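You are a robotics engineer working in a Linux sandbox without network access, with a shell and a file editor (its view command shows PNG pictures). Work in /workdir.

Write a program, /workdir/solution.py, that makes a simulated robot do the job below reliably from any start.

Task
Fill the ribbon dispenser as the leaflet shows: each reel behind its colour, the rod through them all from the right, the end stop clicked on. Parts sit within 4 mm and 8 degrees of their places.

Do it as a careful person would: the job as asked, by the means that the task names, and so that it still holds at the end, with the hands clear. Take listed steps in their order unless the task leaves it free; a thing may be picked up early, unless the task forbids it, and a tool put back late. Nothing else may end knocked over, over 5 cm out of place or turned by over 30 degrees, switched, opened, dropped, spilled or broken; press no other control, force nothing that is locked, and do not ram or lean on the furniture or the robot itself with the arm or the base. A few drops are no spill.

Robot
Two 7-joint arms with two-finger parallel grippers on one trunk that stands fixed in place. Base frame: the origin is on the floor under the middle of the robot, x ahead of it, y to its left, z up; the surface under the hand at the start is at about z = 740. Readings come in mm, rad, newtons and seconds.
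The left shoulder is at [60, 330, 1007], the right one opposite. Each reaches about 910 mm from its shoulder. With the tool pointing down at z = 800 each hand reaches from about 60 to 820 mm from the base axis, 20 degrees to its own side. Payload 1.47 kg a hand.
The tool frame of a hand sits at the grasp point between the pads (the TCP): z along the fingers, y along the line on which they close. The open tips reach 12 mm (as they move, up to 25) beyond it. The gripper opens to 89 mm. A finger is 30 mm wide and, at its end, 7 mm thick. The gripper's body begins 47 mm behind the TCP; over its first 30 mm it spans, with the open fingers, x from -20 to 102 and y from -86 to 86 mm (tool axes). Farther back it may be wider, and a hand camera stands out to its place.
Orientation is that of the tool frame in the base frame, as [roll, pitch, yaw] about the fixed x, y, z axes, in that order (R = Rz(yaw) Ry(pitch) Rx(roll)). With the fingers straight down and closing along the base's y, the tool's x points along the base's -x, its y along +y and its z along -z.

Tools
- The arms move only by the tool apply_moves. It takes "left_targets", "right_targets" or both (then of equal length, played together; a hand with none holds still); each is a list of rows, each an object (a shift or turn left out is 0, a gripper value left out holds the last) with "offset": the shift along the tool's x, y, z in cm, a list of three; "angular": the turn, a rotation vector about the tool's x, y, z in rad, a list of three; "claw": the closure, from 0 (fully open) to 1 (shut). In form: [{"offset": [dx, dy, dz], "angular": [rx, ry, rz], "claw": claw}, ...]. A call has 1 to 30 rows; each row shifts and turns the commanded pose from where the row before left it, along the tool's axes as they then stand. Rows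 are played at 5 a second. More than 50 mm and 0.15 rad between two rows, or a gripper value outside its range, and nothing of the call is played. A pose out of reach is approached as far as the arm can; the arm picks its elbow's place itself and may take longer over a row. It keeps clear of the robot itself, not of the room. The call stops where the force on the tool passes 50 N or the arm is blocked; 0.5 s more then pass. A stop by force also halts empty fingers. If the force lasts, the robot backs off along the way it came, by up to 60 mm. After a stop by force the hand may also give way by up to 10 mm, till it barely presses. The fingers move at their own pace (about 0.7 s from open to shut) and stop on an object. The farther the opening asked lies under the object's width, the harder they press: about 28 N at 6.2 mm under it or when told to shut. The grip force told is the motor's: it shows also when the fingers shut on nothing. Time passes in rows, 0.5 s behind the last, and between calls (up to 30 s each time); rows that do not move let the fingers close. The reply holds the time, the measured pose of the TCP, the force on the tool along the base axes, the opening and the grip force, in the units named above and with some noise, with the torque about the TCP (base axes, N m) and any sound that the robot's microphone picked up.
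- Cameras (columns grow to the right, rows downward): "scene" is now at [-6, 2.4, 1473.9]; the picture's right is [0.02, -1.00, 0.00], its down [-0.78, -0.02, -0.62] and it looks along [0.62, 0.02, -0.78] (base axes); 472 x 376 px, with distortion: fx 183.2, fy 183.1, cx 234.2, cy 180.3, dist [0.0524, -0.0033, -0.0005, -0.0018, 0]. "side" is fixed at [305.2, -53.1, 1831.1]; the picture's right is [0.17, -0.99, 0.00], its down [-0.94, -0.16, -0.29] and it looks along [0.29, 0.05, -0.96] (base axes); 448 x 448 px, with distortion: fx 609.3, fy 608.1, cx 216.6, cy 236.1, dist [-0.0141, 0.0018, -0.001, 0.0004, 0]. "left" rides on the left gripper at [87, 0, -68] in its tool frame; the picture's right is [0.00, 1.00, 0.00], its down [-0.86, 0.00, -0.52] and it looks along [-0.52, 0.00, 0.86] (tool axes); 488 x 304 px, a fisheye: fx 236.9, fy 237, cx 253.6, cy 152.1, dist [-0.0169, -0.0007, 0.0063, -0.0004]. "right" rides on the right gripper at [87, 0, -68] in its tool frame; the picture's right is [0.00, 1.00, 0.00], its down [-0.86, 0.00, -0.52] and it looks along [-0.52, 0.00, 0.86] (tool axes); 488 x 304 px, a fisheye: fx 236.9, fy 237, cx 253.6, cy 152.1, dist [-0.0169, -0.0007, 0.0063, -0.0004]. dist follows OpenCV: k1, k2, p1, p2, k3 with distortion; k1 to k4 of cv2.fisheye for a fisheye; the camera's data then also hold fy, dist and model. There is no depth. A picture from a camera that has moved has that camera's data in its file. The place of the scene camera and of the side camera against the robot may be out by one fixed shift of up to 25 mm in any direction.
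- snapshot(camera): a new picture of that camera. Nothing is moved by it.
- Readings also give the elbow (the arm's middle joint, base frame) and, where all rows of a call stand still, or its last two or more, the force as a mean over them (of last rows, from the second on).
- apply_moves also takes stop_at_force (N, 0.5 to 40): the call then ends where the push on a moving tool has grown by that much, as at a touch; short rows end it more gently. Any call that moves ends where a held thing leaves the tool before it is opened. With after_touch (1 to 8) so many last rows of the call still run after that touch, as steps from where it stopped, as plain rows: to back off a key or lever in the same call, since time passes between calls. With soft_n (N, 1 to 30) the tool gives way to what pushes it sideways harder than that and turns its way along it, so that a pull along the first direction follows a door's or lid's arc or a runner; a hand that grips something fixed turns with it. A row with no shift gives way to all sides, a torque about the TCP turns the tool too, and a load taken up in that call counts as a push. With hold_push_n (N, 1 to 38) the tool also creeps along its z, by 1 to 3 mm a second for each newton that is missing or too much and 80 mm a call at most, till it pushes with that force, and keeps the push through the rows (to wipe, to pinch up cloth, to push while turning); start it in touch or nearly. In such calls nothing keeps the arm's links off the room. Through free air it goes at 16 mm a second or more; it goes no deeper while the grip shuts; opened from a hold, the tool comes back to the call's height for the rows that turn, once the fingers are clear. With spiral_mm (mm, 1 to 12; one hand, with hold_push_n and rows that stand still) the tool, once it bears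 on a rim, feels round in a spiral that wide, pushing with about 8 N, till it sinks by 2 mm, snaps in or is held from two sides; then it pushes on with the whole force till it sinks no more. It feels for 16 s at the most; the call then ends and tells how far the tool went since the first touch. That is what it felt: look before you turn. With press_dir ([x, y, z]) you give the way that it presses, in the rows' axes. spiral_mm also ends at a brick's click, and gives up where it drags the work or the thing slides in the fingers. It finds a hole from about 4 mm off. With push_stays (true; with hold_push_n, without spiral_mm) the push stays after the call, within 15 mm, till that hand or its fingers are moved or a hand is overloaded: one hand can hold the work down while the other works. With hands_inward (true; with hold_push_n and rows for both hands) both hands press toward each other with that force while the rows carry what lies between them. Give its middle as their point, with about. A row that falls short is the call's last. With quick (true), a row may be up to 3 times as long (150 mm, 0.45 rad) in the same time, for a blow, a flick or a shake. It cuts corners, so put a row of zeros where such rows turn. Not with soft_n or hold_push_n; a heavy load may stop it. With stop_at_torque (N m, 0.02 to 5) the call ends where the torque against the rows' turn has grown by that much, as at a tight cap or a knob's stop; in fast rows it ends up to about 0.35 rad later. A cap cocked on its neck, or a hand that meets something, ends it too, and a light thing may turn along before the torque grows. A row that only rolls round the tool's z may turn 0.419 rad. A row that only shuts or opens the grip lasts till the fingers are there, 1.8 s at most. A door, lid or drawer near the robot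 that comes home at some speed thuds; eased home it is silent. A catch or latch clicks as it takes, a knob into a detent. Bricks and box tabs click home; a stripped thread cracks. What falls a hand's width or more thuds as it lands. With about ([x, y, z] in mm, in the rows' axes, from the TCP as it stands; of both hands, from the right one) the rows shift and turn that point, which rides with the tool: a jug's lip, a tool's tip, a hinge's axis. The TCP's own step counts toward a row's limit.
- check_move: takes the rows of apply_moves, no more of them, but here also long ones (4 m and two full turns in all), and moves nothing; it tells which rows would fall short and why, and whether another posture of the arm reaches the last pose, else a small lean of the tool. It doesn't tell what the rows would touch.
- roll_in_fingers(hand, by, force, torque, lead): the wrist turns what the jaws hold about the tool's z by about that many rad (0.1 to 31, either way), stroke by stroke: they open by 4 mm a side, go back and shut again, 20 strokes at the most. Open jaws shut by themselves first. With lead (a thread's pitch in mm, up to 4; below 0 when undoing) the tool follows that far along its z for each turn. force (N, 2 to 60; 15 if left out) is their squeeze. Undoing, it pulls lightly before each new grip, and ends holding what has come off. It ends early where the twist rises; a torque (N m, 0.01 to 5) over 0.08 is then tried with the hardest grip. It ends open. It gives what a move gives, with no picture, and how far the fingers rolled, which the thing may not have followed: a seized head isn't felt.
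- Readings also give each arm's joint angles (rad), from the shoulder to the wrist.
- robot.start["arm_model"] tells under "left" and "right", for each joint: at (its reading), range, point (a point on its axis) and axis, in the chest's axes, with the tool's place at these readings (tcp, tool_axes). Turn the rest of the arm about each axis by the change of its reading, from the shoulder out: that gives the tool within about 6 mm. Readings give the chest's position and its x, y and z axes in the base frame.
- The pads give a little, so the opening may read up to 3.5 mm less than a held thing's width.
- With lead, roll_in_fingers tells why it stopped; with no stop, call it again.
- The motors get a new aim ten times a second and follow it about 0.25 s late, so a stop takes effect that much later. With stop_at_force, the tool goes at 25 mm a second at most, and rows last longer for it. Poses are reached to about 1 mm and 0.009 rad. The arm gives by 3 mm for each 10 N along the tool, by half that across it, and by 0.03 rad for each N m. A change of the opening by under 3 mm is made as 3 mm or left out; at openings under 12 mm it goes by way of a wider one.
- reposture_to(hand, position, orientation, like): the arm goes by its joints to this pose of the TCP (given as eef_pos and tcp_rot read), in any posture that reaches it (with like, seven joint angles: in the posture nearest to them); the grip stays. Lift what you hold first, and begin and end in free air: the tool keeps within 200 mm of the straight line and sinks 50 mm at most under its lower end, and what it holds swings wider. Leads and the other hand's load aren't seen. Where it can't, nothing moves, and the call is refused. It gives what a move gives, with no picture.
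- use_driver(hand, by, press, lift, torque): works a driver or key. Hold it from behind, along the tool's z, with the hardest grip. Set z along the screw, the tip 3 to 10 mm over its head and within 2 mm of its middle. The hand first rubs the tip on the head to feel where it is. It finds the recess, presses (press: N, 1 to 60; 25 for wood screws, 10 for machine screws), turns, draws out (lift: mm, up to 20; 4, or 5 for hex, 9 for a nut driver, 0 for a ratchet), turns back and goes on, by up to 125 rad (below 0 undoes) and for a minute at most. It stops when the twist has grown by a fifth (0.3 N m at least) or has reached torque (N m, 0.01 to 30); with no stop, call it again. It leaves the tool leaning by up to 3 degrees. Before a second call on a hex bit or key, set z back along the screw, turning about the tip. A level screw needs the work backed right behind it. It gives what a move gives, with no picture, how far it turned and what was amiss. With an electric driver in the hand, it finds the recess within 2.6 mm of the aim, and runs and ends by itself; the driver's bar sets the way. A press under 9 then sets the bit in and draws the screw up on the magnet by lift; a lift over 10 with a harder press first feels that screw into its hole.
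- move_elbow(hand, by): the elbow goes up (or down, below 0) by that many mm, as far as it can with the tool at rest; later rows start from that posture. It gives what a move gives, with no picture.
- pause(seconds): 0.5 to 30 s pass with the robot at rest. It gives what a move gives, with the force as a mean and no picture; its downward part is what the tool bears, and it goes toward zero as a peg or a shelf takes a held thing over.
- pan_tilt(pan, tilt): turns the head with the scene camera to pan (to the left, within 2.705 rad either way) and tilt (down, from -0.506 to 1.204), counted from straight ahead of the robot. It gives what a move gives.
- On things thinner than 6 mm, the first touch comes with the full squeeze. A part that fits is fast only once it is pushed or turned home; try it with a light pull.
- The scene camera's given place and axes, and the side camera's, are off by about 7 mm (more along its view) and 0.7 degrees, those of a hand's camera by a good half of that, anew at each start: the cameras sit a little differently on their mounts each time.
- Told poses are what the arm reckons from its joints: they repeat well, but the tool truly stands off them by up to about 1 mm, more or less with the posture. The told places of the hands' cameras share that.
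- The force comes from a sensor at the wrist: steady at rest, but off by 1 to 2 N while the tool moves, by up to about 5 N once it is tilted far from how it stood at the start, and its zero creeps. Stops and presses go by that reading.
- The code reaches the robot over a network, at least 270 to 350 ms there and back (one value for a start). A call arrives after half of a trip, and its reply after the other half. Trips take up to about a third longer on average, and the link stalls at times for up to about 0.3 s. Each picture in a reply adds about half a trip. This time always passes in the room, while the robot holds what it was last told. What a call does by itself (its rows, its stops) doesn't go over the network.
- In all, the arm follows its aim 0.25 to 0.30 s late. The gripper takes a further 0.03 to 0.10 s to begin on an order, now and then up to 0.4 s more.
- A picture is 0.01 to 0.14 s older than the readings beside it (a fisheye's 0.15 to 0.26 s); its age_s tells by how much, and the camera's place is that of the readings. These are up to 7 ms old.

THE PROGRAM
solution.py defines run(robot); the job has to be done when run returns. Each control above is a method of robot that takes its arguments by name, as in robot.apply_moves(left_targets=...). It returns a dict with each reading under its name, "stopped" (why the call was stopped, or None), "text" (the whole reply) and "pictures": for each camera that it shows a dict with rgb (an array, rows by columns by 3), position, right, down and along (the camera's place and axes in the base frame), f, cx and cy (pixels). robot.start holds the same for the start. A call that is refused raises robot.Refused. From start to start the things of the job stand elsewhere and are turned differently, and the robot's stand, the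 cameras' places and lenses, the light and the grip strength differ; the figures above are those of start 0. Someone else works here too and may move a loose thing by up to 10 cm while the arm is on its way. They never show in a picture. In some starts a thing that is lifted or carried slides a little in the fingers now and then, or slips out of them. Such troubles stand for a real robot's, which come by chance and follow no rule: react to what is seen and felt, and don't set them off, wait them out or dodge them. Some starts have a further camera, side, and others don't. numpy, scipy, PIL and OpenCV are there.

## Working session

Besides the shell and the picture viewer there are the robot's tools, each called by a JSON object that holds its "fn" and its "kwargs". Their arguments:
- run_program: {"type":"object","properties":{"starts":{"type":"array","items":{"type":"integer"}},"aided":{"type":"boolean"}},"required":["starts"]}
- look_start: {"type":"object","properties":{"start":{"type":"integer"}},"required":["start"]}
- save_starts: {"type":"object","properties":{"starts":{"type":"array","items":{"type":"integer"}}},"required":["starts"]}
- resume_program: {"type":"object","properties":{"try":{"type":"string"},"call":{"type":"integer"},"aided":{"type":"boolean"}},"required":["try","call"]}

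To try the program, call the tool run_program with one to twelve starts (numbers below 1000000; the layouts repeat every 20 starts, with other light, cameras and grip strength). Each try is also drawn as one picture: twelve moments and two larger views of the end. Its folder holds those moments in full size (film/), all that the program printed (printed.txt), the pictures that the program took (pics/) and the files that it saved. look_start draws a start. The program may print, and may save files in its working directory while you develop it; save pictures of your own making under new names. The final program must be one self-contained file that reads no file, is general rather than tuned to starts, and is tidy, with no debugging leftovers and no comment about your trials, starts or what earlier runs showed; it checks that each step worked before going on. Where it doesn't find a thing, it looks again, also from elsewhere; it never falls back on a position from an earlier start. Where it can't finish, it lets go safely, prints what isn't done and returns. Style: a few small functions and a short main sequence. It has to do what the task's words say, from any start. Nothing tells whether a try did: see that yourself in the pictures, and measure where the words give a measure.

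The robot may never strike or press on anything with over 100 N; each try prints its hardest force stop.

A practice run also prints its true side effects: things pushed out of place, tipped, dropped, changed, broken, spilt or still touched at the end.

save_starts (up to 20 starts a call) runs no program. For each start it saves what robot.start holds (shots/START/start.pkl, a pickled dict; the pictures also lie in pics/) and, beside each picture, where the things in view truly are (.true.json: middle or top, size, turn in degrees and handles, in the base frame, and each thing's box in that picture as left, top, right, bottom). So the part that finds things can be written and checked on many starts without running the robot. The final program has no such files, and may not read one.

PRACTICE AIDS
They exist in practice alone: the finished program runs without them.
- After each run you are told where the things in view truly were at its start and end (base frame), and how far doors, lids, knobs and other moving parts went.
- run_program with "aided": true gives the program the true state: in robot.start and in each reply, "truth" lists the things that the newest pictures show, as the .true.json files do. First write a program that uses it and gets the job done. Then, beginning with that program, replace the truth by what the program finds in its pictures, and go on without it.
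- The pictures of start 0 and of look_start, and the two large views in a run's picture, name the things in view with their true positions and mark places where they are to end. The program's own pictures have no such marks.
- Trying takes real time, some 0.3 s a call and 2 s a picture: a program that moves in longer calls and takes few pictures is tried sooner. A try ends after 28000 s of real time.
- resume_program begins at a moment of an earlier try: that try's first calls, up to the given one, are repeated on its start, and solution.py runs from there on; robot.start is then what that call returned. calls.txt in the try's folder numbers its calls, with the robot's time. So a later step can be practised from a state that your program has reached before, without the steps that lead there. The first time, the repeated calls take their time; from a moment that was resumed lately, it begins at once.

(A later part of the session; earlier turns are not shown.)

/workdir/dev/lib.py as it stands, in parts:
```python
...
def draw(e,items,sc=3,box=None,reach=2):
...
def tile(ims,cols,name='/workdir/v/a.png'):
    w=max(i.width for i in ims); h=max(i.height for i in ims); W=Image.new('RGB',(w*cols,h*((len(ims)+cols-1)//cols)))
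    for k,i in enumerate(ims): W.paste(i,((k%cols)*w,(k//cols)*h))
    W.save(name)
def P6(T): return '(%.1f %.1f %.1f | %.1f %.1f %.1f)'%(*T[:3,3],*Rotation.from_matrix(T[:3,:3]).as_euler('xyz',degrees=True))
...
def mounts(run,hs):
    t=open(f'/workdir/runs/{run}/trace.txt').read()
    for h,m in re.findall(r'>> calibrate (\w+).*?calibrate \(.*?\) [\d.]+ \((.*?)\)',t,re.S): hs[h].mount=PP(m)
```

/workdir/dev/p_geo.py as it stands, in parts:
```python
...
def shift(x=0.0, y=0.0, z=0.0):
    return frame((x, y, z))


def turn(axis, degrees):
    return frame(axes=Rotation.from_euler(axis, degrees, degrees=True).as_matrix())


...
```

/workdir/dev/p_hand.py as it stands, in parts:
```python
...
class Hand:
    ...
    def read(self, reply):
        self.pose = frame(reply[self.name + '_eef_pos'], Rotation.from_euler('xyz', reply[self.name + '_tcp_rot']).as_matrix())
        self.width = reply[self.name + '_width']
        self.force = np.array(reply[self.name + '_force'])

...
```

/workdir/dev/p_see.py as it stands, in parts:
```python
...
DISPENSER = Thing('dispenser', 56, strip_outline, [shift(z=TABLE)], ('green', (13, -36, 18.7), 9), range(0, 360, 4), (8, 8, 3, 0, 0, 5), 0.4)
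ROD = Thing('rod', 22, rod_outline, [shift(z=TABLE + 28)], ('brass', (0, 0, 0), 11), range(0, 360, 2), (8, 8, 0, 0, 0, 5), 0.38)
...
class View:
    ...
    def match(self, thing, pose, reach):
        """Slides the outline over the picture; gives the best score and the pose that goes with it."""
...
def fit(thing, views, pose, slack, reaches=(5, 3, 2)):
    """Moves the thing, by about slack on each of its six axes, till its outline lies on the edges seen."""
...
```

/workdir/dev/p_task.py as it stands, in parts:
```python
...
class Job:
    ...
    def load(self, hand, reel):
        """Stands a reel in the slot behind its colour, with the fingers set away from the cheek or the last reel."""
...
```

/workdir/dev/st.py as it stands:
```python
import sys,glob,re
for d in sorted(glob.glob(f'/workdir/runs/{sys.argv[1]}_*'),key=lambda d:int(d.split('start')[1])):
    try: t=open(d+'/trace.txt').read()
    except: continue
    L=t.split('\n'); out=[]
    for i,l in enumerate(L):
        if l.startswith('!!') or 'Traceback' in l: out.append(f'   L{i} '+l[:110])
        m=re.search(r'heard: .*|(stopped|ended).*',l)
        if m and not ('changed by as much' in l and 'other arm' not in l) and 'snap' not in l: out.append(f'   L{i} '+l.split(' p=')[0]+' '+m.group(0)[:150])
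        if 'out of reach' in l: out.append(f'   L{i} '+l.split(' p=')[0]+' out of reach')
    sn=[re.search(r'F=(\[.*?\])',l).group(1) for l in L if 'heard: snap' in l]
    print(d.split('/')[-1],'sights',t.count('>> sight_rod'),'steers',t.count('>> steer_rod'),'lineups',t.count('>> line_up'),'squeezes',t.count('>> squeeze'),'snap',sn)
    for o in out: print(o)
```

{"fn": "run_program", "kwargs": {"starts": [12,48,52,53,54,55,56,57,58,59,64,65], "aided": true}}

```text
start 12: the program ran to its end; ended at 694 s after 370 calls; force stops 0; side effects: none; picture: runs/015_start12/film.png
truly, at the start (base frame, mm): ribbon dispenser middle [569.0, 55.0, 780.0], turned 9.0 degrees; pink satin reel middle [685.0, 390.0, 775.0], turned 79.0 degrees; yellow satin reel middle [674.0, 336.0, 775.0], turned 79.0 degrees; red satin reel middle [664.0, 282.0, 775.0], turned 79.0 degrees; purple satin reel middle [723.0, -100.0, 775.0], turned 61.0 degrees; green satin reel middle [697.0, -148.0, 775.0], turned 61.0 degrees; blue satin reel middle [671.0, -197.0, 775.0], turned 62.0 degrees; dispenser rod middle [467.0, -225.0, 768.0], turned -29.0 degrees; end stop middle [566.0, 287.0, 759.0], turned 153.0 degrees; notions box middle [380.0, -622.0, 800.0], turned 180.0 degrees; cap rest middle [567.0, 286.0, 746.0], turned -116.0 degrees; tissue paper pack middle [645.0, -560.0, 752.0], turned -93.0 degrees; reel holder middle [674.0, 336.0, 746.0], turned -101.0 degrees
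truly, at the end (base frame, mm): ribbon dispenser middle [495.0, 23.0, 780.0], turned -90.0 degrees; pink satin reel middle [503.0, 63.0, 798.0], turned 0.0 degrees; yellow satin reel middle [503.0, 37.0, 798.0], turned 0.0 degrees; red satin reel middle [503.0, 89.0, 798.0], turned 0.0 degrees; purple satin reel middle [503.0, -42.0, 798.0], turned 180.0 degrees; green satin reel middle [503.0, 11.0, 798.0], turned 0.0 degrees; blue satin reel middle [503.0, -15.0, 798.0], turned 0.0 degrees; dispenser rod middle [503.0, 17.0, 799.0], turned 0.0 degrees; end stop middle [503.0, 122.0, 799.0], turned 0.0 degrees; cap rest middle [568.0, 286.0, 746.0], turned -116.0 degrees; rod rest middle [470.0, -220.0, 755.0], turned -119.0 degrees; reel holder middle [678.0, 335.0, 746.0], turned -101.0 degrees; tissue paper pack middle [645.0, -560.0, 752.0], turned -93.0 degrees; notions box middle [380.0, -622.0, 800.0], turned 180.0 degrees; reel holder middle [698.0, -149.0, 746.0], turned -118.0 degrees; paper bag pack middle [645.0, 660.0, 755.0], turned -88.0 degrees
Trouble: the dispenser did not arrive.
The dispenser is filled.

start 48: the program ran to its end; ended at 583 s after 300 calls; force stops 0; side effects: none; picture: runs/015_start48/film.png
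truly, at the start (base frame, mm): ribbon dispenser middle [522.0, 72.0, 780.0], turned -112.0 degrees; pink satin reel middle [549.0, 335.0, 775.0], turned 102.0 degrees; yellow satin reel middle [561.0, 281.0, 775.0], turned 102.0 degrees; red satin reel middle [572.0, 228.0, 775.0], turned 102.0 degrees; purple satin reel middle [674.0, -203.0, 775.0], turned 54.0 degrees; green satin reel middle [642.0, -247.0, 775.0], turned 54.0 degrees; blue satin reel middle [610.0, -292.0, 775.0], turned 54.0 degrees; dispenser rod middle [473.0, -162.0, 768.0], turned 20.0 degrees; end stop middle [357.0, 133.0, 759.0], turned -178.0 degrees; notions box middle [330.0, -622.0, 800.0], turned 180.0 degrees; cap rest middle [357.0, 133.0, 746.0], turned -87.0 degrees; tissue paper pack middle [595.0, -560.0, 752.0], turned -93.0 degrees; reel holder middle [561.0, 281.0, 746.0], turned -78.0 degrees; leaflet middle [738.0, 185.0, 873.0], turned -88.0 degrees; rod rest middle [470.0, -157.0, 755.0], turned -70.0 degrees
truly, at the end (base frame, mm): ribbon dispenser middle [523.0, 72.0, 780.0], turned -112.0 degrees; pink satin reel middle [544.0, 104.0, 798.0], turned -22.0 degrees; yellow satin reel middle [534.0, 80.0, 798.0], turned -22.0 degrees; red satin reel middle [554.0, 131.0, 798.0], turned -22.0 degrees; purple satin reel middle [506.0, 10.0, 798.0], turned -21.0 degrees; green satin reel middle [524.0, 56.0, 798.0], turned -22.0 degrees; blue satin reel middle [515.0, 33.0, 798.0], turned 133.0 degrees; dispenser rod middle [528.0, 64.0, 799.0], turned -22.0 degrees; end stop middle [566.0, 162.0, 799.0], turned 158.0 degrees; reel holder middle [559.0, 281.0, 746.0], turned -77.0 degrees; reel holder middle [641.0, -246.0, 746.0], turned -126.0 degrees; rod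 rest middle [470.0, -157.0, 755.0], turned -70.0 degrees; leaflet middle [738.0, 185.0, 873.0], turned -88.0 degrees; tissue paper pack middle [595.0, -560.0, 752.0], turned -93.0 degrees; cap rest middle [356.0, 133.0, 746.0], turned -87.0 degrees; notions box middle [330.0, -622.0, 800.0], turned 180.0 degrees
The dispenser is filled.

start 52: the program ran to its end; ended at 535 s after 272 calls; force stops 0; side effects: none; picture: runs/015_start52/film.png
truly, at the start (base frame, mm): ribbon dispenser middle [569.0, 55.0, 780.0], turned 9.0 degrees; pink satin reel middle [685.0, 390.0, 775.0], turned 79.0 degrees; yellow satin reel middle [674.0, 336.0, 775.0], turned 79.0 degrees; red satin reel middle [664.0, 282.0, 775.0], turned 79.0 degrees; purple satin reel middle [723.0, -100.0, 775.0], turned 61.0 degrees; green satin reel middle [697.0, -148.0, 775.0], turned 62.0 degrees; blue satin reel middle [671.0, -196.0, 775.0], turned 62.0 degrees; dispenser rod middle [467.0, -225.0, 768.0], turned -29.0 degrees; end stop middle [566.0, 287.0, 759.0], turned 153.0 degrees; rod rest middle [470.0, -219.0, 755.0], turned -119.0 degrees; cap rest middle [567.0, 287.0, 746.0], turned -116.0 degrees; reel holder middle [697.0, -148.0, 746.0], turned -118.0 degrees; reel holder middle [674.0, 336.0, 746.0], turned -101.0 degrees
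truly, at the end (base frame, mm): ribbon dispenser middle [509.0, 21.0, 780.0], turned -90.0 degrees; pink satin reel middle [516.0, 62.0, 798.0], turned 180.0 degrees; yellow satin reel middle [517.0, 36.0, 798.0], turned 180.0 degrees; red satin reel middle [516.0, 88.0, 798.0], turned 180.0 degrees; purple satin reel middle [517.0, -43.0, 798.0], turned 180.0 degrees; green satin reel middle [516.0, 10.0, 798.0], turned 180.0 degrees; blue satin reel middle [517.0, -18.0, 798.0], turned 180.0 degrees; dispenser rod middle [516.0, 16.0, 799.0], turned 0.0 degrees; end stop middle [516.0, 121.0, 799.0], turned 180.0 degrees; cap rest middle [566.0, 287.0, 746.0], turned -116.0 degrees; rod rest middle [469.0, -219.0, 755.0], turned -119.0 degrees; reel holder middle [673.0, 337.0, 746.0], turned -101.0 degrees; tissue paper pack middle [645.0, -560.0, 752.0], turned -93.0 degrees; notions box middle [380.0, -622.0, 800.0], turned -180.0 degrees; reel holder middle [696.0, -147.0, 746.0], turned -119.0 degrees; paper bag pack middle [645.0, 660.0, 755.0], turned -88.0 degrees
The dispenser is filled.

start 53: the program ran to its end; ended at 755 s after 396 calls; force stops 0; side effects: none; picture: runs/015_start53/film.png
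truly, at the start (base frame, mm): ribbon dispenser middle [609.0, 43.0, 780.0], turned -33.0 degrees; pink satin reel middle [644.0, 340.0, 775.0], turned 73.0 degrees; yellow satin reel middle [628.0, 287.0, 775.0], turned 73.0 degrees; red satin reel middle [612.0, 235.0, 775.0], turned 74.0 degrees; purple satin reel middle [645.0, -239.0, 775.0], turned 87.0 degrees; green satin reel middle [642.0, -294.0, 775.0], turned 87.0 degrees; blue satin reel middle [640.0, -349.0, 775.0], turned 87.0 degrees; dispenser rod middle [534.0, -223.0, 768.0], turned 3.0 degrees; end stop middle [435.0, 79.0, 759.0], turned -141.0 degrees; rod rest middle [533.0, -217.0, 755.0], turned -87.0 degrees; cap rest middle [435.0, 79.0, 746.0], turned -51.0 degrees; reel holder middle [642.0, -294.0, 746.0], turned -93.0 degrees
truly, at the end (base frame, mm): ribbon dispenser middle [605.0, -57.0, 780.0], turned -71.0 degrees; pink satin reel middle [600.0, -18.0, 798.0], turned 19.0 degrees; yellow satin reel middle [608.0, -42.0, 798.0], turned -161.0 degrees; red satin reel middle [592.0, 7.0, 798.0], turned 19.0 degrees; purple satin reel middle [633.0, -115.0, 798.0], turned 19.0 degrees; green satin reel middle [616.0, -66.0, 798.0], turned 19.0 degrees; blue satin reel middle [625.0, -90.0, 798.0], turned 19.0 degrees; dispenser rod middle [614.0, -59.0, 799.0], turned 19.0 degrees; end stop middle [579.0, 40.0, 799.0], turned -161.0 degrees; rod rest middle [534.0, -217.0, 755.0], turned -87.0 degrees; reel holder middle [629.0, 287.0, 746.0], turned -106.0 degrees; reel holder middle [645.0, -294.0, 746.0], turned -93.0 degrees; cap rest middle [436.0, 80.0, 746.0], turned -50.0 degrees; paper bag pack middle [645.0, 610.0, 755.0], turned -88.0 degrees; tissue paper pack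 middle [645.0, -610.0, 752.0], turned -93.0 degrees; notions box middle [380.0, 672.0, 800.0], turned 0.0 degrees
Trouble: the end stop does not go on the rod.
The dispenser is filled.

start 54: the program ran to its end; ended at 603 s after 325 calls; force stops 0; side effects: none; picture: runs/015_start54/film.png
truly, at the start (base frame, mm): ribbon dispenser middle [551.0, 129.0, 780.0], turned 142.0 degrees; pink satin reel middle [627.0, 458.0, 775.0], turned 52.0 degrees; yellow satin reel middle [593.0, 415.0, 775.0], turned 52.0 degrees; red satin reel middle [559.0, 371.0, 775.0], turned 52.0 degrees; purple satin reel middle [556.0, -23.0, 775.0], turned 72.0 degrees; green satin reel middle [539.0, -75.0, 775.0], turned 72.0 degrees; blue satin reel middle [522.0, -127.0, 775.0], turned 72.0 degrees; dispenser rod middle [366.0, -97.0, 768.0], turned 14.0 degrees; end stop middle [422.0, 370.0, 759.0], turned -174.0 degrees; reel holder middle [539.0, -75.0, 746.0], turned -108.0 degrees; rod rest middle [363.0, -92.0, 755.0], turned -76.0 degrees; cap rest middle [423.0, 370.0, 746.0], turned -84.0 degrees; reel holder middle [593.0, 415.0, 746.0], turned -128.0 degrees; leaflet middle [840.0, 82.0, 873.0], turned -80.0 degrees
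truly, at the end (base frame, mm): ribbon dispenser middle [449.0, 109.0, 780.0], turned -90.0 degrees; pink satin reel middle [457.0, 150.0, 798.0], turned 180.0 degrees; yellow satin reel middle [457.0, 124.0, 798.0], turned 180.0 degrees; red satin reel middle [457.0, 174.0, 798.0], turned 180.0 degrees; purple satin reel middle [457.0, 45.0, 798.0], turned 180.0 degrees; green satin reel middle [457.0, 97.0, 798.0], turned 180.0 degrees; blue satin reel middle [457.0, 71.0, 798.0], turned 180.0 degrees; dispenser rod middle [456.0, 104.0, 799.0], turned 0.0 degrees; end stop middle [457.0, 209.0, 799.0], turned 180.0 degrees; cap rest middle [422.0, 370.0, 746.0], turned -84.0 degrees; reel holder middle [592.0, 415.0, 746.0], turned -127.0 degrees; tissue paper pack middle [595.0, -460.0, 752.0], turned -93.0 degrees; notions box middle [330.0, -522.0, 800.0], turned 180.0 degrees; reel holder middle [539.0, -75.0, 746.0], turned -108.0 degrees; rod rest middle [363.0, -92.0, 755.0], turned -76.0 degrees
The dispenser is filled.

start 55: the program ran to its end; ended at 520 s after 283 calls; force stops 0; side effects: none; picture: runs/015_start55/film.png
truly, at the start (base frame, mm): ribbon dispenser middle [666.0, 118.0, 780.0], turned 41.0 degrees; pink satin reel middle [712.0, 435.0, 775.0], turned 64.0 degrees; yellow satin reel middle [687.0, 385.0, 775.0], turned 64.0 degrees; red satin reel middle [663.0, 336.0, 775.0], turned 64.0 degrees; purple satin reel middle [707.0, -64.0, 775.0], turned 101.0 degrees; green satin reel middle [718.0, -118.0, 775.0], turned 101.0 degrees; blue satin reel middle [728.0, -172.0, 775.0], turned 101.0 degrees; dispenser rod middle [626.0, -176.0, 768.0], turned -2.0 degrees; end stop middle [527.0, 267.0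, 759.0], turned -165.0 degrees; notions box middle [430.0, -572.0, 800.0], turned 180.0 degrees; notions box middle [430.0, 772.0, 800.0], turned 0.0 degrees
truly, at the end (base frame, mm): ribbon dispenser middle [509.0, 14.0, 780.0], turned -90.0 degrees; pink satin reel middle [516.0, 54.0, 798.0], turned 0.0 degrees; yellow satin reel middle [516.0, 28.0, 798.0], turned 180.0 degrees; red satin reel middle [516.0, 80.0, 798.0], turned 0.0 degrees; purple satin reel middle [516.0, -50.0, 798.0], turned 180.0 degrees; green satin reel middle [516.0, 2.0, 798.0], turned 0.0 degrees; blue satin reel middle [516.0, -24.0, 798.0], turned 180.0 degrees; dispenser rod middle [516.0, 8.0, 799.0], turned 0.0 degrees; end stop middle [516.0, 113.0, 799.0], turned 180.0 degrees; cap rest middle [528.0, 267.0, 746.0], turned -74.0 degrees; notions box middle [430.0, -572.0, 800.0], turned 180.0 degrees; reel holder middle [686.0, 386.0, 746.0], turned -116.0 degrees; rod rest middle [626.0, -170.0, 755.0], turned -92.0 degrees; tissue paper pack middle [695.0, -510.0, 752.0], turned -93.0 degrees; reel holder middle [719.0, -118.0, 746.0], turned -79.0 degrees
The dispenser is filled.

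start 56: the program ran to its end; ended at 523 s after 281 calls; force stops 0; side effects: none; picture: runs/015_start56/film.png
truly, at the start (base frame, mm): ribbon dispenser middle [546.0, -88.0, 780.0], turned 155.0 degrees; pink satin reel middle [614.0, 239.0, 775.0], turned 90.0 degrees; yellow satin reel middle [615.0, 184.0, 775.0], turned 91.0 degrees; red satin reel middle [615.0, 129.0, 775.0], turned 91.0 degrees; purple satin reel middle [773.0, -271.0, 775.0], turned 57.0 degrees; green satin reel middle [743.0, -317.0, 775.0], turned 57.0 degrees; blue satin reel middle [712.0, -363.0, 775.0], turned 57.0 degrees; dispenser rod middle [463.0, -319.0, 768.0], turned 33.0 degrees; end stop middle [449.0, 140.0, 759.0], turned -167.0 degrees; cap rest middle [449.0, 140.0, 746.0], turned -77.0 degrees; rod rest middle [460.0, -315.0, 755.0], turned -57.0 degrees; reel holder middle [615.0, 184.0, 746.0], turned -89.0 degrees; reel holder middle [743.0, -317.0, 746.0], turned -123.0 degrees; leaflet middle [854.0, 55.0, 873.0], turned -71.0 degrees
truly, at the end (base frame, mm): ribbon dispenser middle [507.0, -23.0, 780.0], turned -90.0 degrees; pink satin reel middle [515.0, 17.0, 798.0], turned 180.0 degrees; yellow satin reel middle [515.0, -9.0, 798.0], turned 180.0 degrees; red satin reel middle [515.0, 42.0, 798.0], turned 180.0 degrees; purple satin reel middle [515.0, -87.0, 798.0], turned 180.0 degrees; green satin reel middle [515.0, -35.0, 798.0], turned 180.0 degrees; blue satin reel middle [515.0, -62.0, 798.0], turned 180.0 degrees; dispenser rod middle [514.0, -28.0, 799.0], turned 0.0 degrees; end stop middle [515.0, 77.0, 799.0], turned 180.0 degrees; rod rest middle [460.0, -315.0, 755.0], turned -57.0 degrees; reel holder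 middle [613.0, 184.0, 746.0], turned -89.0 degrees; cap rest middle [449.0, 140.0, 746.0], turned -77.0 degrees; reel holder middle [742.0, -317.0, 746.0], turned -123.0 degrees; paper bag pack middle [645.0, 560.0, 755.0], turned -88.0 degrees; notions box middle [380.0, 622.0, 800.0], turned 0.0 degrees; tissue paper pack middle [645.0, -660.0, 752.0], turned -93.0 degrees
The dispenser is filled.

start 57: the program ran to its end; ended at 552 s after 287 calls; force stops 0; side effects: none; picture: runs/015_start57/film.png
truly, at the start (base frame, mm): ribbon dispenser middle [580.0, 100.0, 780.0], turned 123.0 degrees; pink satin reel middle [664.0, 454.0, 775.0], turned 70.0 degrees; yellow satin reel middle [645.0, 402.0, 775.0], turned 70.0 degrees; red satin reel middle [626.0, 350.0, 775.0], turned 70.0 degrees; purple satin reel middle [698.0, -64.0, 775.0], turned 106.0 degrees; green satin reel middle [713.0, -117.0, 775.0], turned 106.0 degrees; blue satin reel middle [729.0, -170.0, 775.0], turned 106.0 degrees; dispenser rod middle [514.0, -160.0, 768.0], turned 11.0 degrees; end stop middle [442.0, 290.0, 759.0], turned -168.0 degrees; rod rest middle [512.0, -154.0, 755.0], turned -79.0 degrees; cap rest middle [443.0, 290.0, 746.0], turned -78.0 degrees; reel holder middle [713.0, -117.0, 746.0], turned -74.0 degrees; reel holder middle [645.0, 402.0, 746.0], turned -110.0 degrees
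truly, at the end (base frame, mm): ribbon dispenser middle [522.0, 79.0, 780.0], turned -90.0 degrees; pink satin reel middle [529.0, 119.0, 798.0], turned 0.0 degrees; yellow satin reel middle [529.0, 93.0, 798.0], turned 0.0 degrees; red satin reel middle [529.0, 145.0, 798.0], turned 0.0 degrees; purple satin reel middle [529.0, 15.0, 798.0], turned -180.0 degrees; green satin reel middle [529.0, 67.0, 798.0], turned -180.0 degrees; blue satin reel middle [529.0, 40.0, 798.0], turned -180.0 degrees; dispenser rod middle [529.0, 73.0, 799.0], turned 0.0 degrees; end stop middle [529.0, 178.0, 799.0], turned -180.0 degrees; cap rest middle [442.0, 290.0, 746.0], turned -78.0 degrees; reel holder middle [643.0, 402.0, 746.0], turned -111.0 degrees; rod rest middle [512.0, -154.0, 755.0], turned -79.0 degrees; notions box middle [380.0, -572.0, 800.0], turned 180.0 degrees; tissue paper pack middle [645.0, -510.0, 752.0], turned -93.0 degrees; reel holder middle [714.0, -117.0, 746.0], turned -74.0 degrees
The dispenser is filled.

start 58: the program ran to its end; ended at 1629 s after 819 calls; force stops 0; side effects: none; picture: runs/015_start58/film.png
truly, at the start (base frame, mm): ribbon dispenser middle [637.0, -5.0, 780.0], turned 131.0 degrees; pink satin reel middle [646.0, 320.0, 775.0], turned 113.0 degrees; yellow satin reel middle [668.0, 270.0, 775.0], turned 113.0 degrees; red satin reel middle [689.0, 219.0, 775.0], turned 113.0 degrees; purple satin reel middle [682.0, -176.0, 775.0], turned 109.0 degrees; green satin reel middle [700.0, -228.0, 775.0], turned 109.0 degrees; blue satin reel middle [719.0, -280.0, 775.0], turned 110.0 degrees; dispenser rod middle [461.0, -129.0, 768.0], turned -4.0 degrees; end stop middle [430.0, 87.0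, 759.0], turned 164.0 degrees; notions box middle [380.0, 672.0, 800.0], turned 0.0 degrees; rod rest middle [461.0, -124.0, 755.0], turned -93.0 degrees; paper bag pack middle [645.0, 610.0, 755.0], turned -88.0 degrees; cap rest middle [431.0, 87.0, 746.0], turned -105.0 degrees; reel holder middle [700.0, -228.0, 746.0], turned -71.0 degrees
truly, at the end (base frame, mm): ribbon dispenser middle [579.0, -7.0, 780.0], turned -90.0 degrees; pink satin reel middle [587.0, 31.0, 798.0], turned 0.0 degrees; yellow satin reel middle [587.0, 6.0, 798.0], turned 0.0 degrees; red satin reel middle [587.0, 56.0, 798.0], turned 180.0 degrees; purple satin reel middle [587.0, -72.0, 798.0], turned 180.0 degrees; green satin reel middle [587.0, -19.0, 798.0], turned 180.0 degrees; blue satin reel middle [587.0, -46.0, 798.0], turned 180.0 degrees; dispenser rod middle [463.0, -130.0, 768.0], turned -2.0 degrees; end stop middle [430.0, 87.0, 759.0], turned 164.0 degrees; reel holder middle [669.0, 270.0, 746.0], turned -67.0 degrees; rod rest middle [462.0, -124.0, 755.0], turned -92.0 degrees; reel holder middle [702.0, -227.0, 746.0], turned -70.0 degrees; cap rest middle [431.0, 87.0, 746.0], turned -105.0 degrees; paper bag pack middle [645.0, 610.0, 755.0], turned -88.0 degrees; tissue paper pack middle [645.0, -610.0, 752.0], turned -93.0 degrees; notions box middle [380.0, -672.0, 800.0], turned 180.0 degrees
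Trouble: the rod does not go through.
Trouble: the rod does not go through.
Trouble: the rod does not go through.
Trouble: the rod does not go through.
Trouble: the rod does not go through.
Not done: thread the rod, click the end stop on.

start 59: the program ran to its end; ended at 585 s after 304 calls; force stops 0; side effects: none; picture: runs/015_start59/film.png
truly, at the start (base frame, mm): ribbon dispenser middle [667.0, 0.0, 780.0], turned -118.0 degrees; pink satin reel middle [624.0, 324.0, 775.0], turned 99.0 degrees; yellow satin reel middle [633.0, 270.0, 775.0], turned 100.0 degrees; red satin reel middle [642.0, 215.0, 775.0], turned 100.0 degrees; purple satin reel middle [692.0, -200.0, 775.0], turned 81.0 degrees; green satin reel middle [683.0, -254.0, 775.0], turned 81.0 degrees; blue satin reel middle [674.0, -308.0, 775.0], turned 81.0 degrees; dispenser rod middle [572.0, -311.0, 768.0], turned -2.0 degrees; end stop middle [478.0, 128.0, 759.0], turned -155.0 degrees; cap rest middle [479.0, 129.0, 746.0], turned -65.0 degrees; rod rest middle [571.0, -305.0, 755.0], turned -92.0 degrees; reel holder middle [633.0, 270.0, 746.0], turned -80.0 degrees; reel holder middle [683.0, -254.0, 746.0], turned -99.0 degrees
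truly, at the end (base frame, mm): ribbon dispenser middle [522.0, -32.0, 780.0], turned -91.0 degrees; pink satin reel middle [529.0, 9.0, 798.0], turned 179.0 degrees; yellow satin reel middle [529.0, -17.0, 798.0], turned 179.0 degrees; red satin reel middle [530.0, 35.0, 798.0], turned 179.0 degrees; purple satin reel middle [528.0, -98.0, 798.0], turned 179.0 degrees; green satin reel middle [529.0, -43.0, 798.0], turned 179.0 degrees; blue satin reel middle [529.0, -72.0, 798.0], turned -1.0 degrees; dispenser rod middle [528.0, -37.0, 799.0], turned -1.0 degrees; end stop middle [530.0, 68.0, 799.0], turned 179.0 degrees; rod rest middle [572.0, -305.0, 755.0], turned -92.0 degrees; reel holder middle [632.0, 269.0, 746.0], turned -81.0 degrees; reel holder middle [684.0, -254.0, 746.0], turned -99.0 degrees; cap rest middle [479.0, 128.0, 746.0], turned -65.0 degrees; paper bag pack middle [645.0, 610.0, 755.0], turned -88.0 degrees; tissue paper pack middle [645.0, -610.0, 752.0], turned -93.0 degrees; notions box middle [380.0, -672.0, 800.0], turned 180.0 degrees
The dispenser is filled.

start 64: the program ran to its end; ended at 665 s after 354 calls; force stops 0; side effects: none; picture: runs/015_start64/film.png
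truly, at the start (base frame, mm): ribbon dispenser middle [579.0, 29.0, 780.0], turned 92.0 degrees; pink satin reel middle [719.0, 332.0, 775.0], turned 93.0 degrees; yellow satin reel middle [723.0, 277.0, 775.0], turned 93.0 degrees; red satin reel middle [726.0, 222.0, 775.0], turned 93.0 degrees; purple satin reel middle [661.0, -261.0, 775.0], turned 69.0 degrees; green satin reel middle [641.0, -312.0, 775.0], turned 69.0 degrees; blue satin reel middle [622.0, -363.0, 775.0], turned 69.0 degrees; dispenser rod middle [449.0, -142.0, 768.0], turned -18.0 degrees; end stop middle [518.0, 218.0, 759.0], turned -179.0 degrees; notions box middle [380.0, 672.0, 800.0], turned 0.0 degrees; rod rest middle [450.0, -137.0, 755.0], turned -108.0 degrees; paper bag pack middle [645.0, 610.0, 755.0], turned -88.0 degrees; reel holder middle [641.0, -312.0, 746.0], turned -111.0 degrees
truly, at the end (base frame, mm): ribbon dispenser middle [593.0, 16.0, 780.0], turned -90.0 degrees; pink satin reel middle [601.0, 55.0, 798.0], turned 180.0 degrees; yellow satin reel middle [600.0, 29.0, 798.0], turned 180.0 degrees; red satin reel middle [601.0, 81.0, 798.0], turned 180.0 degrees; purple satin reel middle [600.0, -48.0, 798.0], turned 0.0 degrees; green satin reel middle [600.0, 3.0, 798.0], turned 180.0 degrees; blue satin reel middle [600.0, -22.0, 798.0], turned 0.0 degrees; dispenser rod middle [600.0, 10.0, 799.0], turned 0.0 degrees; end stop middle [600.0, 116.0, 799.0], turned 180.0 degrees; cap rest middle [517.0, 218.0, 746.0], turned -89.0 degrees; reel holder middle [642.0, -312.0, 746.0], turned -111.0 degrees; rod rest middle [450.0, -137.0, 755.0], turned -108.0 degrees; reel holder middle [723.0, 277.0, 746.0], turned -87.0 degrees; paper bag pack middle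 [645.0, 610.0, 755.0], turned -88.0 degrees; tissue paper pack middle [645.0, -610.0, 752.0], turned -93.0 degrees; notions box middle [380.0, 672.0, 800.0], turned 0.0 degrees
Trouble: the left camera does not see the strip steadily.
Trouble: the dispenser did not arrive.
The dispenser is filled.

start 65: the program ran to its end; ended at 527 s after 277 calls; force stops 0; side effects: none; picture: runs/015_start65/film.png
truly, at the start (base frame, mm): ribbon dispenser middle [605.0, 75.0, 780.0], turned -38.0 degrees; pink satin reel middle [641.0, 348.0, 775.0], turned 82.0 degrees; yellow satin reel middle [633.0, 294.0, 775.0], turned 82.0 degrees; red satin reel middle [626.0, 240.0, 775.0], turned 82.0 degrees; purple satin reel middle [607.0, -80.0, 775.0], turned 82.0 degrees; green satin reel middle [600.0, -135.0, 775.0], turned 82.0 degrees; blue satin reel middle [593.0, -189.0, 775.0], turned 83.0 degrees; dispenser rod middle [392.0, -156.0, 768.0], turned 26.0 degrees; end stop middle [427.0, 265.0, 759.0], turned 149.0 degrees; cap rest middle [427.0, 264.0, 746.0], turned -120.0 degrees; rod rest middle [389.0, -151.0, 755.0], turned -64.0 degrees; reel holder middle [600.0, -135.0, 746.0], turned -98.0 degrees; reel holder middle [633.0, 294.0, 746.0], turned -98.0 degrees
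truly, at the end (base frame, mm): ribbon dispenser middle [496.0, 33.0, 780.0], turned -90.0 degrees; pink satin reel middle [504.0, 73.0, 798.0], turned 180.0 degrees; yellow satin reel middle [504.0, 47.0, 798.0], turned 180.0 degrees; red satin reel middle [504.0, 97.0, 798.0], turned 180.0 degrees; purple satin reel middle [504.0, -31.0, 798.0], turned 180.0 degrees; green satin reel middle [504.0, 21.0, 798.0], turned 180.0 degrees; blue satin reel middle [504.0, -6.0, 798.0], turned 0.0 degrees; dispenser rod middle [504.0, 27.0, 799.0], turned 0.0 degrees; end stop middle [504.0, 133.0, 799.0], turned 180.0 degrees; cap rest middle [426.0, 265.0, 746.0], turned -120.0 degrees; reel holder middle [632.0, 294.0, 746.0], turned -98.0 degrees; rod rest middle [389.0, -151.0, 755.0], turned -64.0 degrees; reel holder middle [600.0, -135.0, 746.0], turned -97.0 degrees; tissue paper pack middle [595.0, -560.0, 752.0], turned -93.0 degrees; notions box middle [330.0, -622.0, 800.0], turned 180.0 degrees; paper bag pack middle [595.0, 660.0, 755.0], turned -88.0 degrees
The dispenser is filled.
```

```bash
cd /workdir; python3 dev/st.py 015 | cut -c1-170; cat > dev/tr.sh <<'EOF'
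#!/bin/bash
# tr.sh RUN 'from' 'to'
sed -n "/$2/,/$3/p" /workdir/runs/$1/trace.txt | grep -v " snap \|fit .*/[0-9]$" | sed -e "s/{'stop_at_force': /{/; s/(.* hand): the force on the tool c.*//; s/ g=[0-9.]*//; s/ apply//; s/ t=[0-9.]*//; s/satin reel //; s/\.0,/,/g; s/\.0\]/]/g" | awk '{k=substr($0,1,11)} k=="    fit rod"&&k==p{next} {p=k;print}' | cut -c1-130
EOF
chmod +x dev/tr.sh; dev/tr.sh 015_start58 '>> pick_up right rod' 'FAILED' | head -110
```

```text
015_start12 sights 2 steers 2 lineups 11 squeezes 1 snap ['[-2.3, 23.4, 2.9]']
   L47 #25 t=50.9 apply l[30] stopped in row 20 (left hand): the held thing left the tool; the commanded pose is now the measured one
   L54 !! FAILED in carry the dispenser did not arrive
015_start48 sights 2 steers 2 lineups 8 squeezes 1 snap ['[7.6, 18.7, -0.2]']
015_start52 sights 1 steers 1 lineups 7 squeezes 1 snap ['[-7.2, 36.9, 10.8]']
015_start53 sights 1 steers 1 lineups 13 squeezes 1 snap ['[-15.5, 26.0, 9.7]']
   L66 #38 t=82.1 apply l[6] out of reach
   L426 #201 t=380.7 apply l[15] out of reach
   L689 !! FAILED in slide_stop_on the end stop does not go on the rod
015_start54 sights 2 steers 2 lineups 7 squeezes 1 snap ['[-2.5, 35.8, 6.3]']
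015_start55 sights 1 steers 1 lineups 7 squeezes 1 snap ['[-7.3, 41.6, 11.9]']
015_start56 sights 2 steers 2 lineups 7 squeezes 1 snap ['[-7.1, 34.5, 9.8]']
015_start57 sights 1 steers 1 lineups 7 squeezes 1 snap ['[-10.9, 42.9, 14.4]']
015_start58 sights 40 steers 40 lineups 6 squeezes 0 snap []
   L627 !! FAILED in thread the rod does not go through
   L876 !! FAILED in thread the rod does not go through
   L1129 !! FAILED in thread the rod does not go through
   L1396 !! FAILED in thread the rod does not go through
   L1663 !! FAILED in thread the rod does not go through
015_start59 sights 2 steers 2 lineups 7 squeezes 1 snap ['[-5.3, 42.7, 10.1]']
015_start64 sights 1 steers 1 lineups 7 squeezes 1 snap ['[-4.4, 17.6, 5.1]']
   L78 !! FAILED in calibrate the left camera does not see the strip steadily
   L139 #87 t=177.1 apply l[11] stopped in row 6 (left hand): the held thing left the tool; the commanded pose is now the measured one
   L145 !! FAILED in carry the dispenser did not arrive
015_start65 sights 1 steers 1 lineups 7 squeezes 1 snap ['[-3.5, 30.2, 6.6]']
>> pick_up right rod
#194 r[1] p=[455.6, -229.1, 784.4] F=[-1.4, -0.2, 0.3] w=21.6  
   ~ dispenser rod [461, -129, 878] -3.0
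#195 r[7] p=[455.1, -229.3, 894.9] F=[-1.1, -0.2, -1.4] w=21.6  
   ~ dispenser rod [584, -216, 835] -1.0
#196 r[13] p=[583.6, -316.3, 851] F=[-1.2, -0.1, -1.4] w=21.6  
   ~ dispenser rod [584, -216, 800] -1.0
#197 r[7] p=[583, -316.2, 815.9] F=[-0.9, -0.1, -1.2] w=21.6 {3} 
>> sight_rod
#198 l[14] p=[575.2, -102, 923] F=[0.7, -0.8, 0.8] w=88.9  
#200 l[8] p=[498.1, -100.9, 896.6] F=[0.8, -0.8, 0.2] w=88.9  
    fit dispenser (578.3 -6.3 740.1 | 0.00 0.00 -90.43) 0.93/54
    fit dispenser (580.0 -4.8 740.0 | 0.00 0.00 -90.20) 0.50/58
    fit rod (581.8 -305.3 803.2 | -0.06 -0.35 89.47) 0.77/204
>> steer_rod
   ~ dispenser rod [588, -213, 795] 1.0
#202 r[3] p=[588.3, -313, 812] F=[-1, 0.2, -1.7] w=21.6  
#203 r[3] p=[588.4, -313.2, 813.8] F=[-1.2, -0.2, -1.6] w=21.6  
#204 r[3] p=[588.1, -313.2, 812.1] F=[-0.9, -0.1, -1.5] w=21.6  
>> sight_rod
#205 l[8] p=[580.2, -100.7, 923] F=[1.2, -0.8, 0.6] w=88.9  
#207 l[8] p=[503.5, -99.9, 897] F=[0.7, -1.3, 0.9] w=88.9  
    fit dispenser (578.6 -7.2 740.3 | 0.00 0.00 -90.40) 1.00/60
    fit dispenser (579.8 -4.5 740.0 | 0.00 0.00 -90.13) 0.49/57
    fit rod (588.0 -305.1 799.2 | 0.03 0.31 89.85) 0.77/202
>> steer_rod
#209 r[3] p=[587.6, -310.2, 812.4] F=[-1.1, 0, -1.6] w=21.6  
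#210 r[3] p=[587.4, -310.2, 813.9] F=[-1, -0.1, -1.6] w=21.6  
>> back_up left
#211 l[11] p=[587.3, 129.8, 849.7] F=[0.6, -0.1, 0.6] w=25.6  
#212 l[6] p=[587.4, 129.6, 815.3] F=[0.6, -0.5, 0.4] w=25.6 {4} 
#213 l[24] p=[587.5, 96.9, 814.5] F=[1.2, -0.1, -0.1] w=25.6 {2.5} stopped in row 20 
>> push_rod
   ~ dispenser rod [587, -202, 797] 0.0
#214 r[14] p=[587, -302.2, 813] F=[-0.9, -0.7, -1.7] w=21.6 {5} stopped in row 8 
#215 l[4] p=[587.1, 103.8, 815] F=[0.6, -0.7, 0.2] w=25.6  
#216 l[6] p=[587.3, 104.1, 899.8] F=[0.9, -0.5, 0.2] w=25.6  
>> push_rod
   ~ dispenser rod [587, -214, 797] 0.0
#217 r[5] p=[587.2, -314.1, 813.8] F=[-1, 0.1, -1.7] w=21.6 {10} 
>> sight_rod
#218 l[8] p=[579.4, -99.6, 924] F=[0.7, -0.5, 0.5] w=25.6  
#220 l[8] p=[502.9, -98.6, 898.7] F=[0.7, -1, 0.8] w=25.6  
    fit dispenser (578.5 -7.2 739.7 | 0.00 0.00 -90.42) 1.00/60
    fit dispenser (579.2 -5.4 740.0 | 0.00 0.00 -90.20) 0.50/59
    fit rod (586.1 -305.4 800.1 | 0.03 0.05 89.75) 0.78/207
>> steer_rod
#222 r[3] p=[587.3, -311.7, 814.1] F=[-1.1, 0, -1.4] w=21.6  
>> back_up left
#223 l[11] p=[588.8, 128.1, 849.6] F=[0.4, -0.3, 0.4] w=25.6  
#224 l[6] p=[588.3, 128, 815.8] F=[0.7, -0.5, 0.4] w=25.6 {4} 
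#225 l[24] p=[588.6, 96.9, 815.5] F=[1, 0, 0.2] w=25.6 {2.5} stopped in row 19 
>> push_rod
   ~ dispenser rod [587, -202, 797] 1.0
#226 r[14] p=[586.7, -302.2, 813.8] F=[-1.2, -0.9, -1.6] w=21.6 {5} stopped in row 9 
#227 l[4] p=[588.6, 104.4, 816] F=[0.6, -0.6, 0.4] w=25.6  
#228 l[6] p=[588.7, 104.3, 900.4] F=[0.3, -0.9, 0.2] w=25.6  
>> push_rod
   ~ dispenser rod [587, -216, 797] 1.0
#229 r[5] p=[587.2, -315.9, 813.9] F=[-1, 0.1, -1.5] w=21.6 {10} 
>> sight_rod
#230 l[8] p=[579.9, -100.4, 924.8] F=[0.7, -0.5, 0.3] w=25.6  
#232 l[8] p=[503.1, -99.5, 898.5] F=[0.9, -0.7, 0.4] w=25.6  
    fit dispenser (578.5 -7.5 739.9 | 0.00 0.00 -90.39) 1.00/60
    fit dispenser (579.8 -5.1 740.0 | 0.00 0.00 -90.20) 0.49/57
    fit rod (586.0 -308.3 800.4 | 0.03 -0.23 89.86) 0.78/206
>> steer_rod
   ~ dispenser rod [589, -210, 797] 2.0
#234 r[3] p=[588.3, -309.8, 813.9] F=[-1.1, -0.3, -1.5] w=21.6  
#235 r[3] p=[588.1, -309.8, 813.2] F=[-1, -0.1, -1.2] w=21.6  
>> back_up left
#236 l[11] p=[589.9, 128.3, 850.1] F=[1.1, -0.5, 0.6] w=25.6  
#237 l[6] p=[589.9, 128.7, 816] F=[0.6, -0.5, 0.4] w=25.6 {4} 
#238 l[24] p=[589.9, 96.9, 815.9] F=[0.5, 0.1, 0.7] w=25.6 {2.5} stopped in row 19 
>> push_rod
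   ~ dispenser rod [588, -202, 796] 2.0
#239 r[13] p=[588, -302.1, 813.8] F=[-1.2, -0.3, -1.6] w=21.6 {5} stopped in row 8 
#240 l[4] p=[589.6, 103.7, 815.8] F=[0.9, -0.8, 0.4] w=25.6  
#241 l[6] p=[589.6, 103.9, 900.3] F=[0.6, -0.8, 0.5] w=25.6  
>> push_rod
   ~ dispenser rod [589, -214, 796] 2.0
#242 r[5] p=[588.5, -314.4, 813.4] F=[-0.9, -0.1, -1.6] w=21.6 {10} 
>> sight_rod
#243 l[8] p=[581.5, -100.6, 924.5] F=[0, -0.6, 0.8] w=25.6  
#245 l[8] p=[504.5, -99.2, 897.2] F=[0.7, -0.9, 0.1] w=25.6  
    fit dispenser (578.6 -7.1 739.7 | 0.00 0.00 -90.44) 1.00/60
    fit dispenser (580.1 -5.4 740.0 | 0.00 0.00 -90.16) 0.50/58
    fit rod (587.7 -305.8 800.3 | 0.03 0.22 89.89) 0.78/207
>> steer_rod
#247 r[3] p=[588.5, -311, 812.3] F=[-0.9, -0.2, -1.4] w=21.6  
#248 r[3] p=[588.3, -312.1, 812.8] F=[-0.9, -0.1, -1.5] w=21.6  
>> back_up left
#249 l[11] p=[589.9, 128.4, 849.3] F=[0.7, -0.7, 0.6] w=25.6  
#250 l[6] p=[589.6, 128.1, 815.3] F=[0.4, -0.3, 0.7] w=25.6 {4} 
#251 l[24] p=[590.3, 96.9, 815.2] F=[1.1, 0.4, 0.2] w=25.6 {2.5} stopped in row 19 
>> push_rod
   ~ dispenser rod [588, -202, 796] 1.0
#252 r[14] p=[588, -302.3, 812.4] F=[-0.9, -0.6, -1.4] w=21.6 {5} stopped in row 9 
#253 l[4] p=[590.2, 104.1, 815.5] F=[0.4, -0.8, 0.4] w=25.6  
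#254 l[6] p=[590.6, 104.1, 900.1] F=[0.7, -0.8, 0.2] w=25.6  
>> push_rod
   ~ dispenser rod [588, -215, 796] 1.0
#255 r[5] p=[588.1, -315.2, 812.9] F=[-1.1, 0, -1.5] w=21.6 {10} 
>> sight_rod
#256 l[8] p=[581, -100.8, 924.4] F=[0.6, -0.6, 0.4] w=25.6  
#258 l[8] p=[503.9, -100.5, 897.9] F=[0.7, -1, 0.5] w=25.6  
    fit dispenser (578.4 -7.4 739.8 | 0.00 0.00 -90.47) 1.00/60
    fit dispenser (580.1 -5.3 740.0 | 0.00 0.00 -90.17) 0.49/57
    fit rod (587.0 -306.7 800.2 | -0.02 -0.06 89.80) 0.75/200
>> steer_rod
```

```bash
cd /workdir; grep -h "    calibrate" runs/015_start*/trace.txt | cut -c1-120 | head -30; grep "    calibrate" runs/015_start58/trace.txt; grep -n "pic .* sight_rod" runs/015_start58/trace.txt | head -4; cd dev; cat > t37.py <<'EOF'
from lib import *
exec(open('p_hand.py').read()+open('p_task.py').read())
run='015_start58'; L,hs=load(run); mounts(run,hs)
i=[i for i,e in enumerate(L) if e['tag'].startswith('sight_rod')][2]
T={t['name']:t for t in L[i]['read']['truth']+L[i+1]['read']['truth']}; d=T['ribbon dispenser']; Dt=shift(*d['centre'])@turn('z',d['yaw'])@shift(z=-40)
r=T['dispenser rod']; Rt=shift(*r['centre'])@turn('z',90)@shift(-95)
print(P6(Dt),P6(Rt))
ims=[]
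for k in (i,i+1):
    v=L[k]['view']; f=fit(DISPENSER,[v],v.match(DISPENSER,Dt,16)[1],(8,8,8,0,0,3)); print(P6(f.pose),f[1:], L[k]['pic']['age_s'])
    ims.append(draw(L[k],[(DISPENSER,Dt),(ROD,Rt)],sc=2))
tile(ims,1)
EOF
python3 t37.py
```

```text
    calibrate (496.6 21.6 740.0 | 0.00 0.00 -90.23) 0.75 (2.2 3.7 2.6 | -0.54 -0.00 0.06)
    calibrate (495.2 21.8 740.0 | 0.00 0.00 -90.31) 0.52 (-0.2 -3.4 -3.9 | -0.60 0.07 -0.05)
    calibrate (520.8 72.5 740.0 | 0.00 0.00 -111.97) 0.5 (1.1 2.4 -9.5 | -0.29 -0.02 -0.22)
    calibrate (521.5 72.5 740.0 | 0.00 0.00 -112.00) 0.39 (-1.8 1.5 1.8 | -0.75 0.10 0.05)
    calibrate (507.4 22.2 740.0 | 0.00 0.00 -89.70) 0.38 (1.7 1.4 5.3 | -0.35 -0.20 0.07)
    calibrate (507.8 22.1 740.0 | 0.00 0.00 -89.89) 0.35 (-1.4 -2.2 -2.6 | -0.43 -0.02 0.11)
    calibrate (603.7 -55.0 740.0 | 0.00 0.00 -70.06) 0.39 (-3.9 -0.1 -1.3 | -0.72 0.15 -0.10)
    calibrate (604.0 -56.0 740.0 | 0.00 0.00 -70.27) 0.54 (-2.0 1.2 7.6 | -0.20 0.10 0.06)
    calibrate (448.3 110.9 740.0 | 0.00 0.00 -90.16) 0.43 (2.1 0.9 1.0 | -0.67 0.09 0.05)
    calibrate (448.9 109.8 740.0 | 0.00 0.00 -90.35) 0.35 (0.6 -4.3 -4.0 | -0.34 0.37 0.27)
    calibrate (507.8 14.6 740.0 | 0.00 0.00 -90.51) 0.65 (-0.9 -4.2 1.1 | -0.15 -0.18 -0.26)
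    calibrate (508.2 14.0 740.0 | 0.00 0.00 -90.51) 0.39 (1.4 3.0 1.1 | -0.63 0.46 0.09)
    calibrate (505.5 -23.5 740.0 | 0.00 0.00 -90.04) 0.46 (-1.7 -2.7 3.1 | -0.39 0.05 -0.20)
    calibrate (506.3 -22.7 740.0 | 0.00 0.00 -90.05) 0.46 (-5.5 1.3 0.6 | -0.65 0.00 0.10)
    calibrate (519.5 80.2 740.0 | 0.00 0.00 -90.14) 0.58 (-1.8 -2.0 -1.7 | -0.52 0.19 -0.01)
    calibrate (520.3 79.2 740.0 | 0.00 0.00 -90.37) 0.38 (-0.5 -2.8 2.4 | -0.34 0.06 0.12)
    calibrate (578.8 -5.8 740.0 | 0.00 0.00 -90.16) 1.23 (1.2 -4.4 4.9 | -0.31 -0.10 -0.06)
    calibrate (579.5 -7.4 740.0 | 0.00 0.00 -90.16) 0.44 (-1.0 -1.3 -0.1 | -0.54 0.26 0.24)
    calibrate (518.3 -32.7 740.0 | 0.00 0.00 -90.16) 0.3 (4.8 -2.8 0.8 | -0.44 0.18 -0.11)
    calibrate (519.3 -32.1 740.0 | 0.00 0.00 -90.33) 0.49 (-1.9 -2.0 2.7 | -0.40 0.06 -0.05)
    calibrate (589.3 26.6 740.0 | 0.00 0.00 -90.12) inf (0.0 0.0 0.0 | 0.00 0.00 0.00)
    calibrate (648.4 37.9 740.0 | 0.00 0.00 -85.88) 0.38 (0.9 1.1 2.8 | -0.24 0.11 0.09)
    calibrate (592.3 16.7 740.0 | 0.00 0.00 -90.13) 0.34 (-2.9 -3.9 2.4 | -0.12 -0.11 0.14)
    calibrate (495.6 32.6 740.0 | 0.00 0.00 -90.20) 0.61 (-2.8 -3.5 -11.4 | -0.52 -0.08 -0.04)
    calibrate (495.4 33.2 740.0 | 0.00 0.00 -90.53) 0.39 (1.2 1.6 1.4 | -0.41 0.36 0.05)
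    calibrate (578.8 -5.8 740.0 | 0.00 0.00 -90.16) 1.23 (1.2 -4.4 4.9 | -0.31 -0.10 -0.06)
    calibrate (579.5 -7.4 740.0 | 0.00 0.00 -90.16) 0.44 (-1.0 -1.3 -0.1 | -0.54 0.26 0.24)
424:#199 snap left -> pic 66 sight_rod 
426:#201 snap left -> pic 67 sight_rod 
441:#206 snap left -> pic 68 sight_rod 
443:#208 snap left -> pic 69 sight_rod 
(579.0 -7.0 740.0 | 0.0 0.0 -90.0) (589.0 -308.0 795.0 | 0.0 0.0 90.0)
(578.6 -7.2 740.4 | 0.0 0.0 -90.4) (np.float64(1.0), np.int64(60)) 0.219
(580.0 -4.5 740.2 | 0.0 0.0 -90.1) (np.float64(1.0), np.int64(58)) 0.22
```

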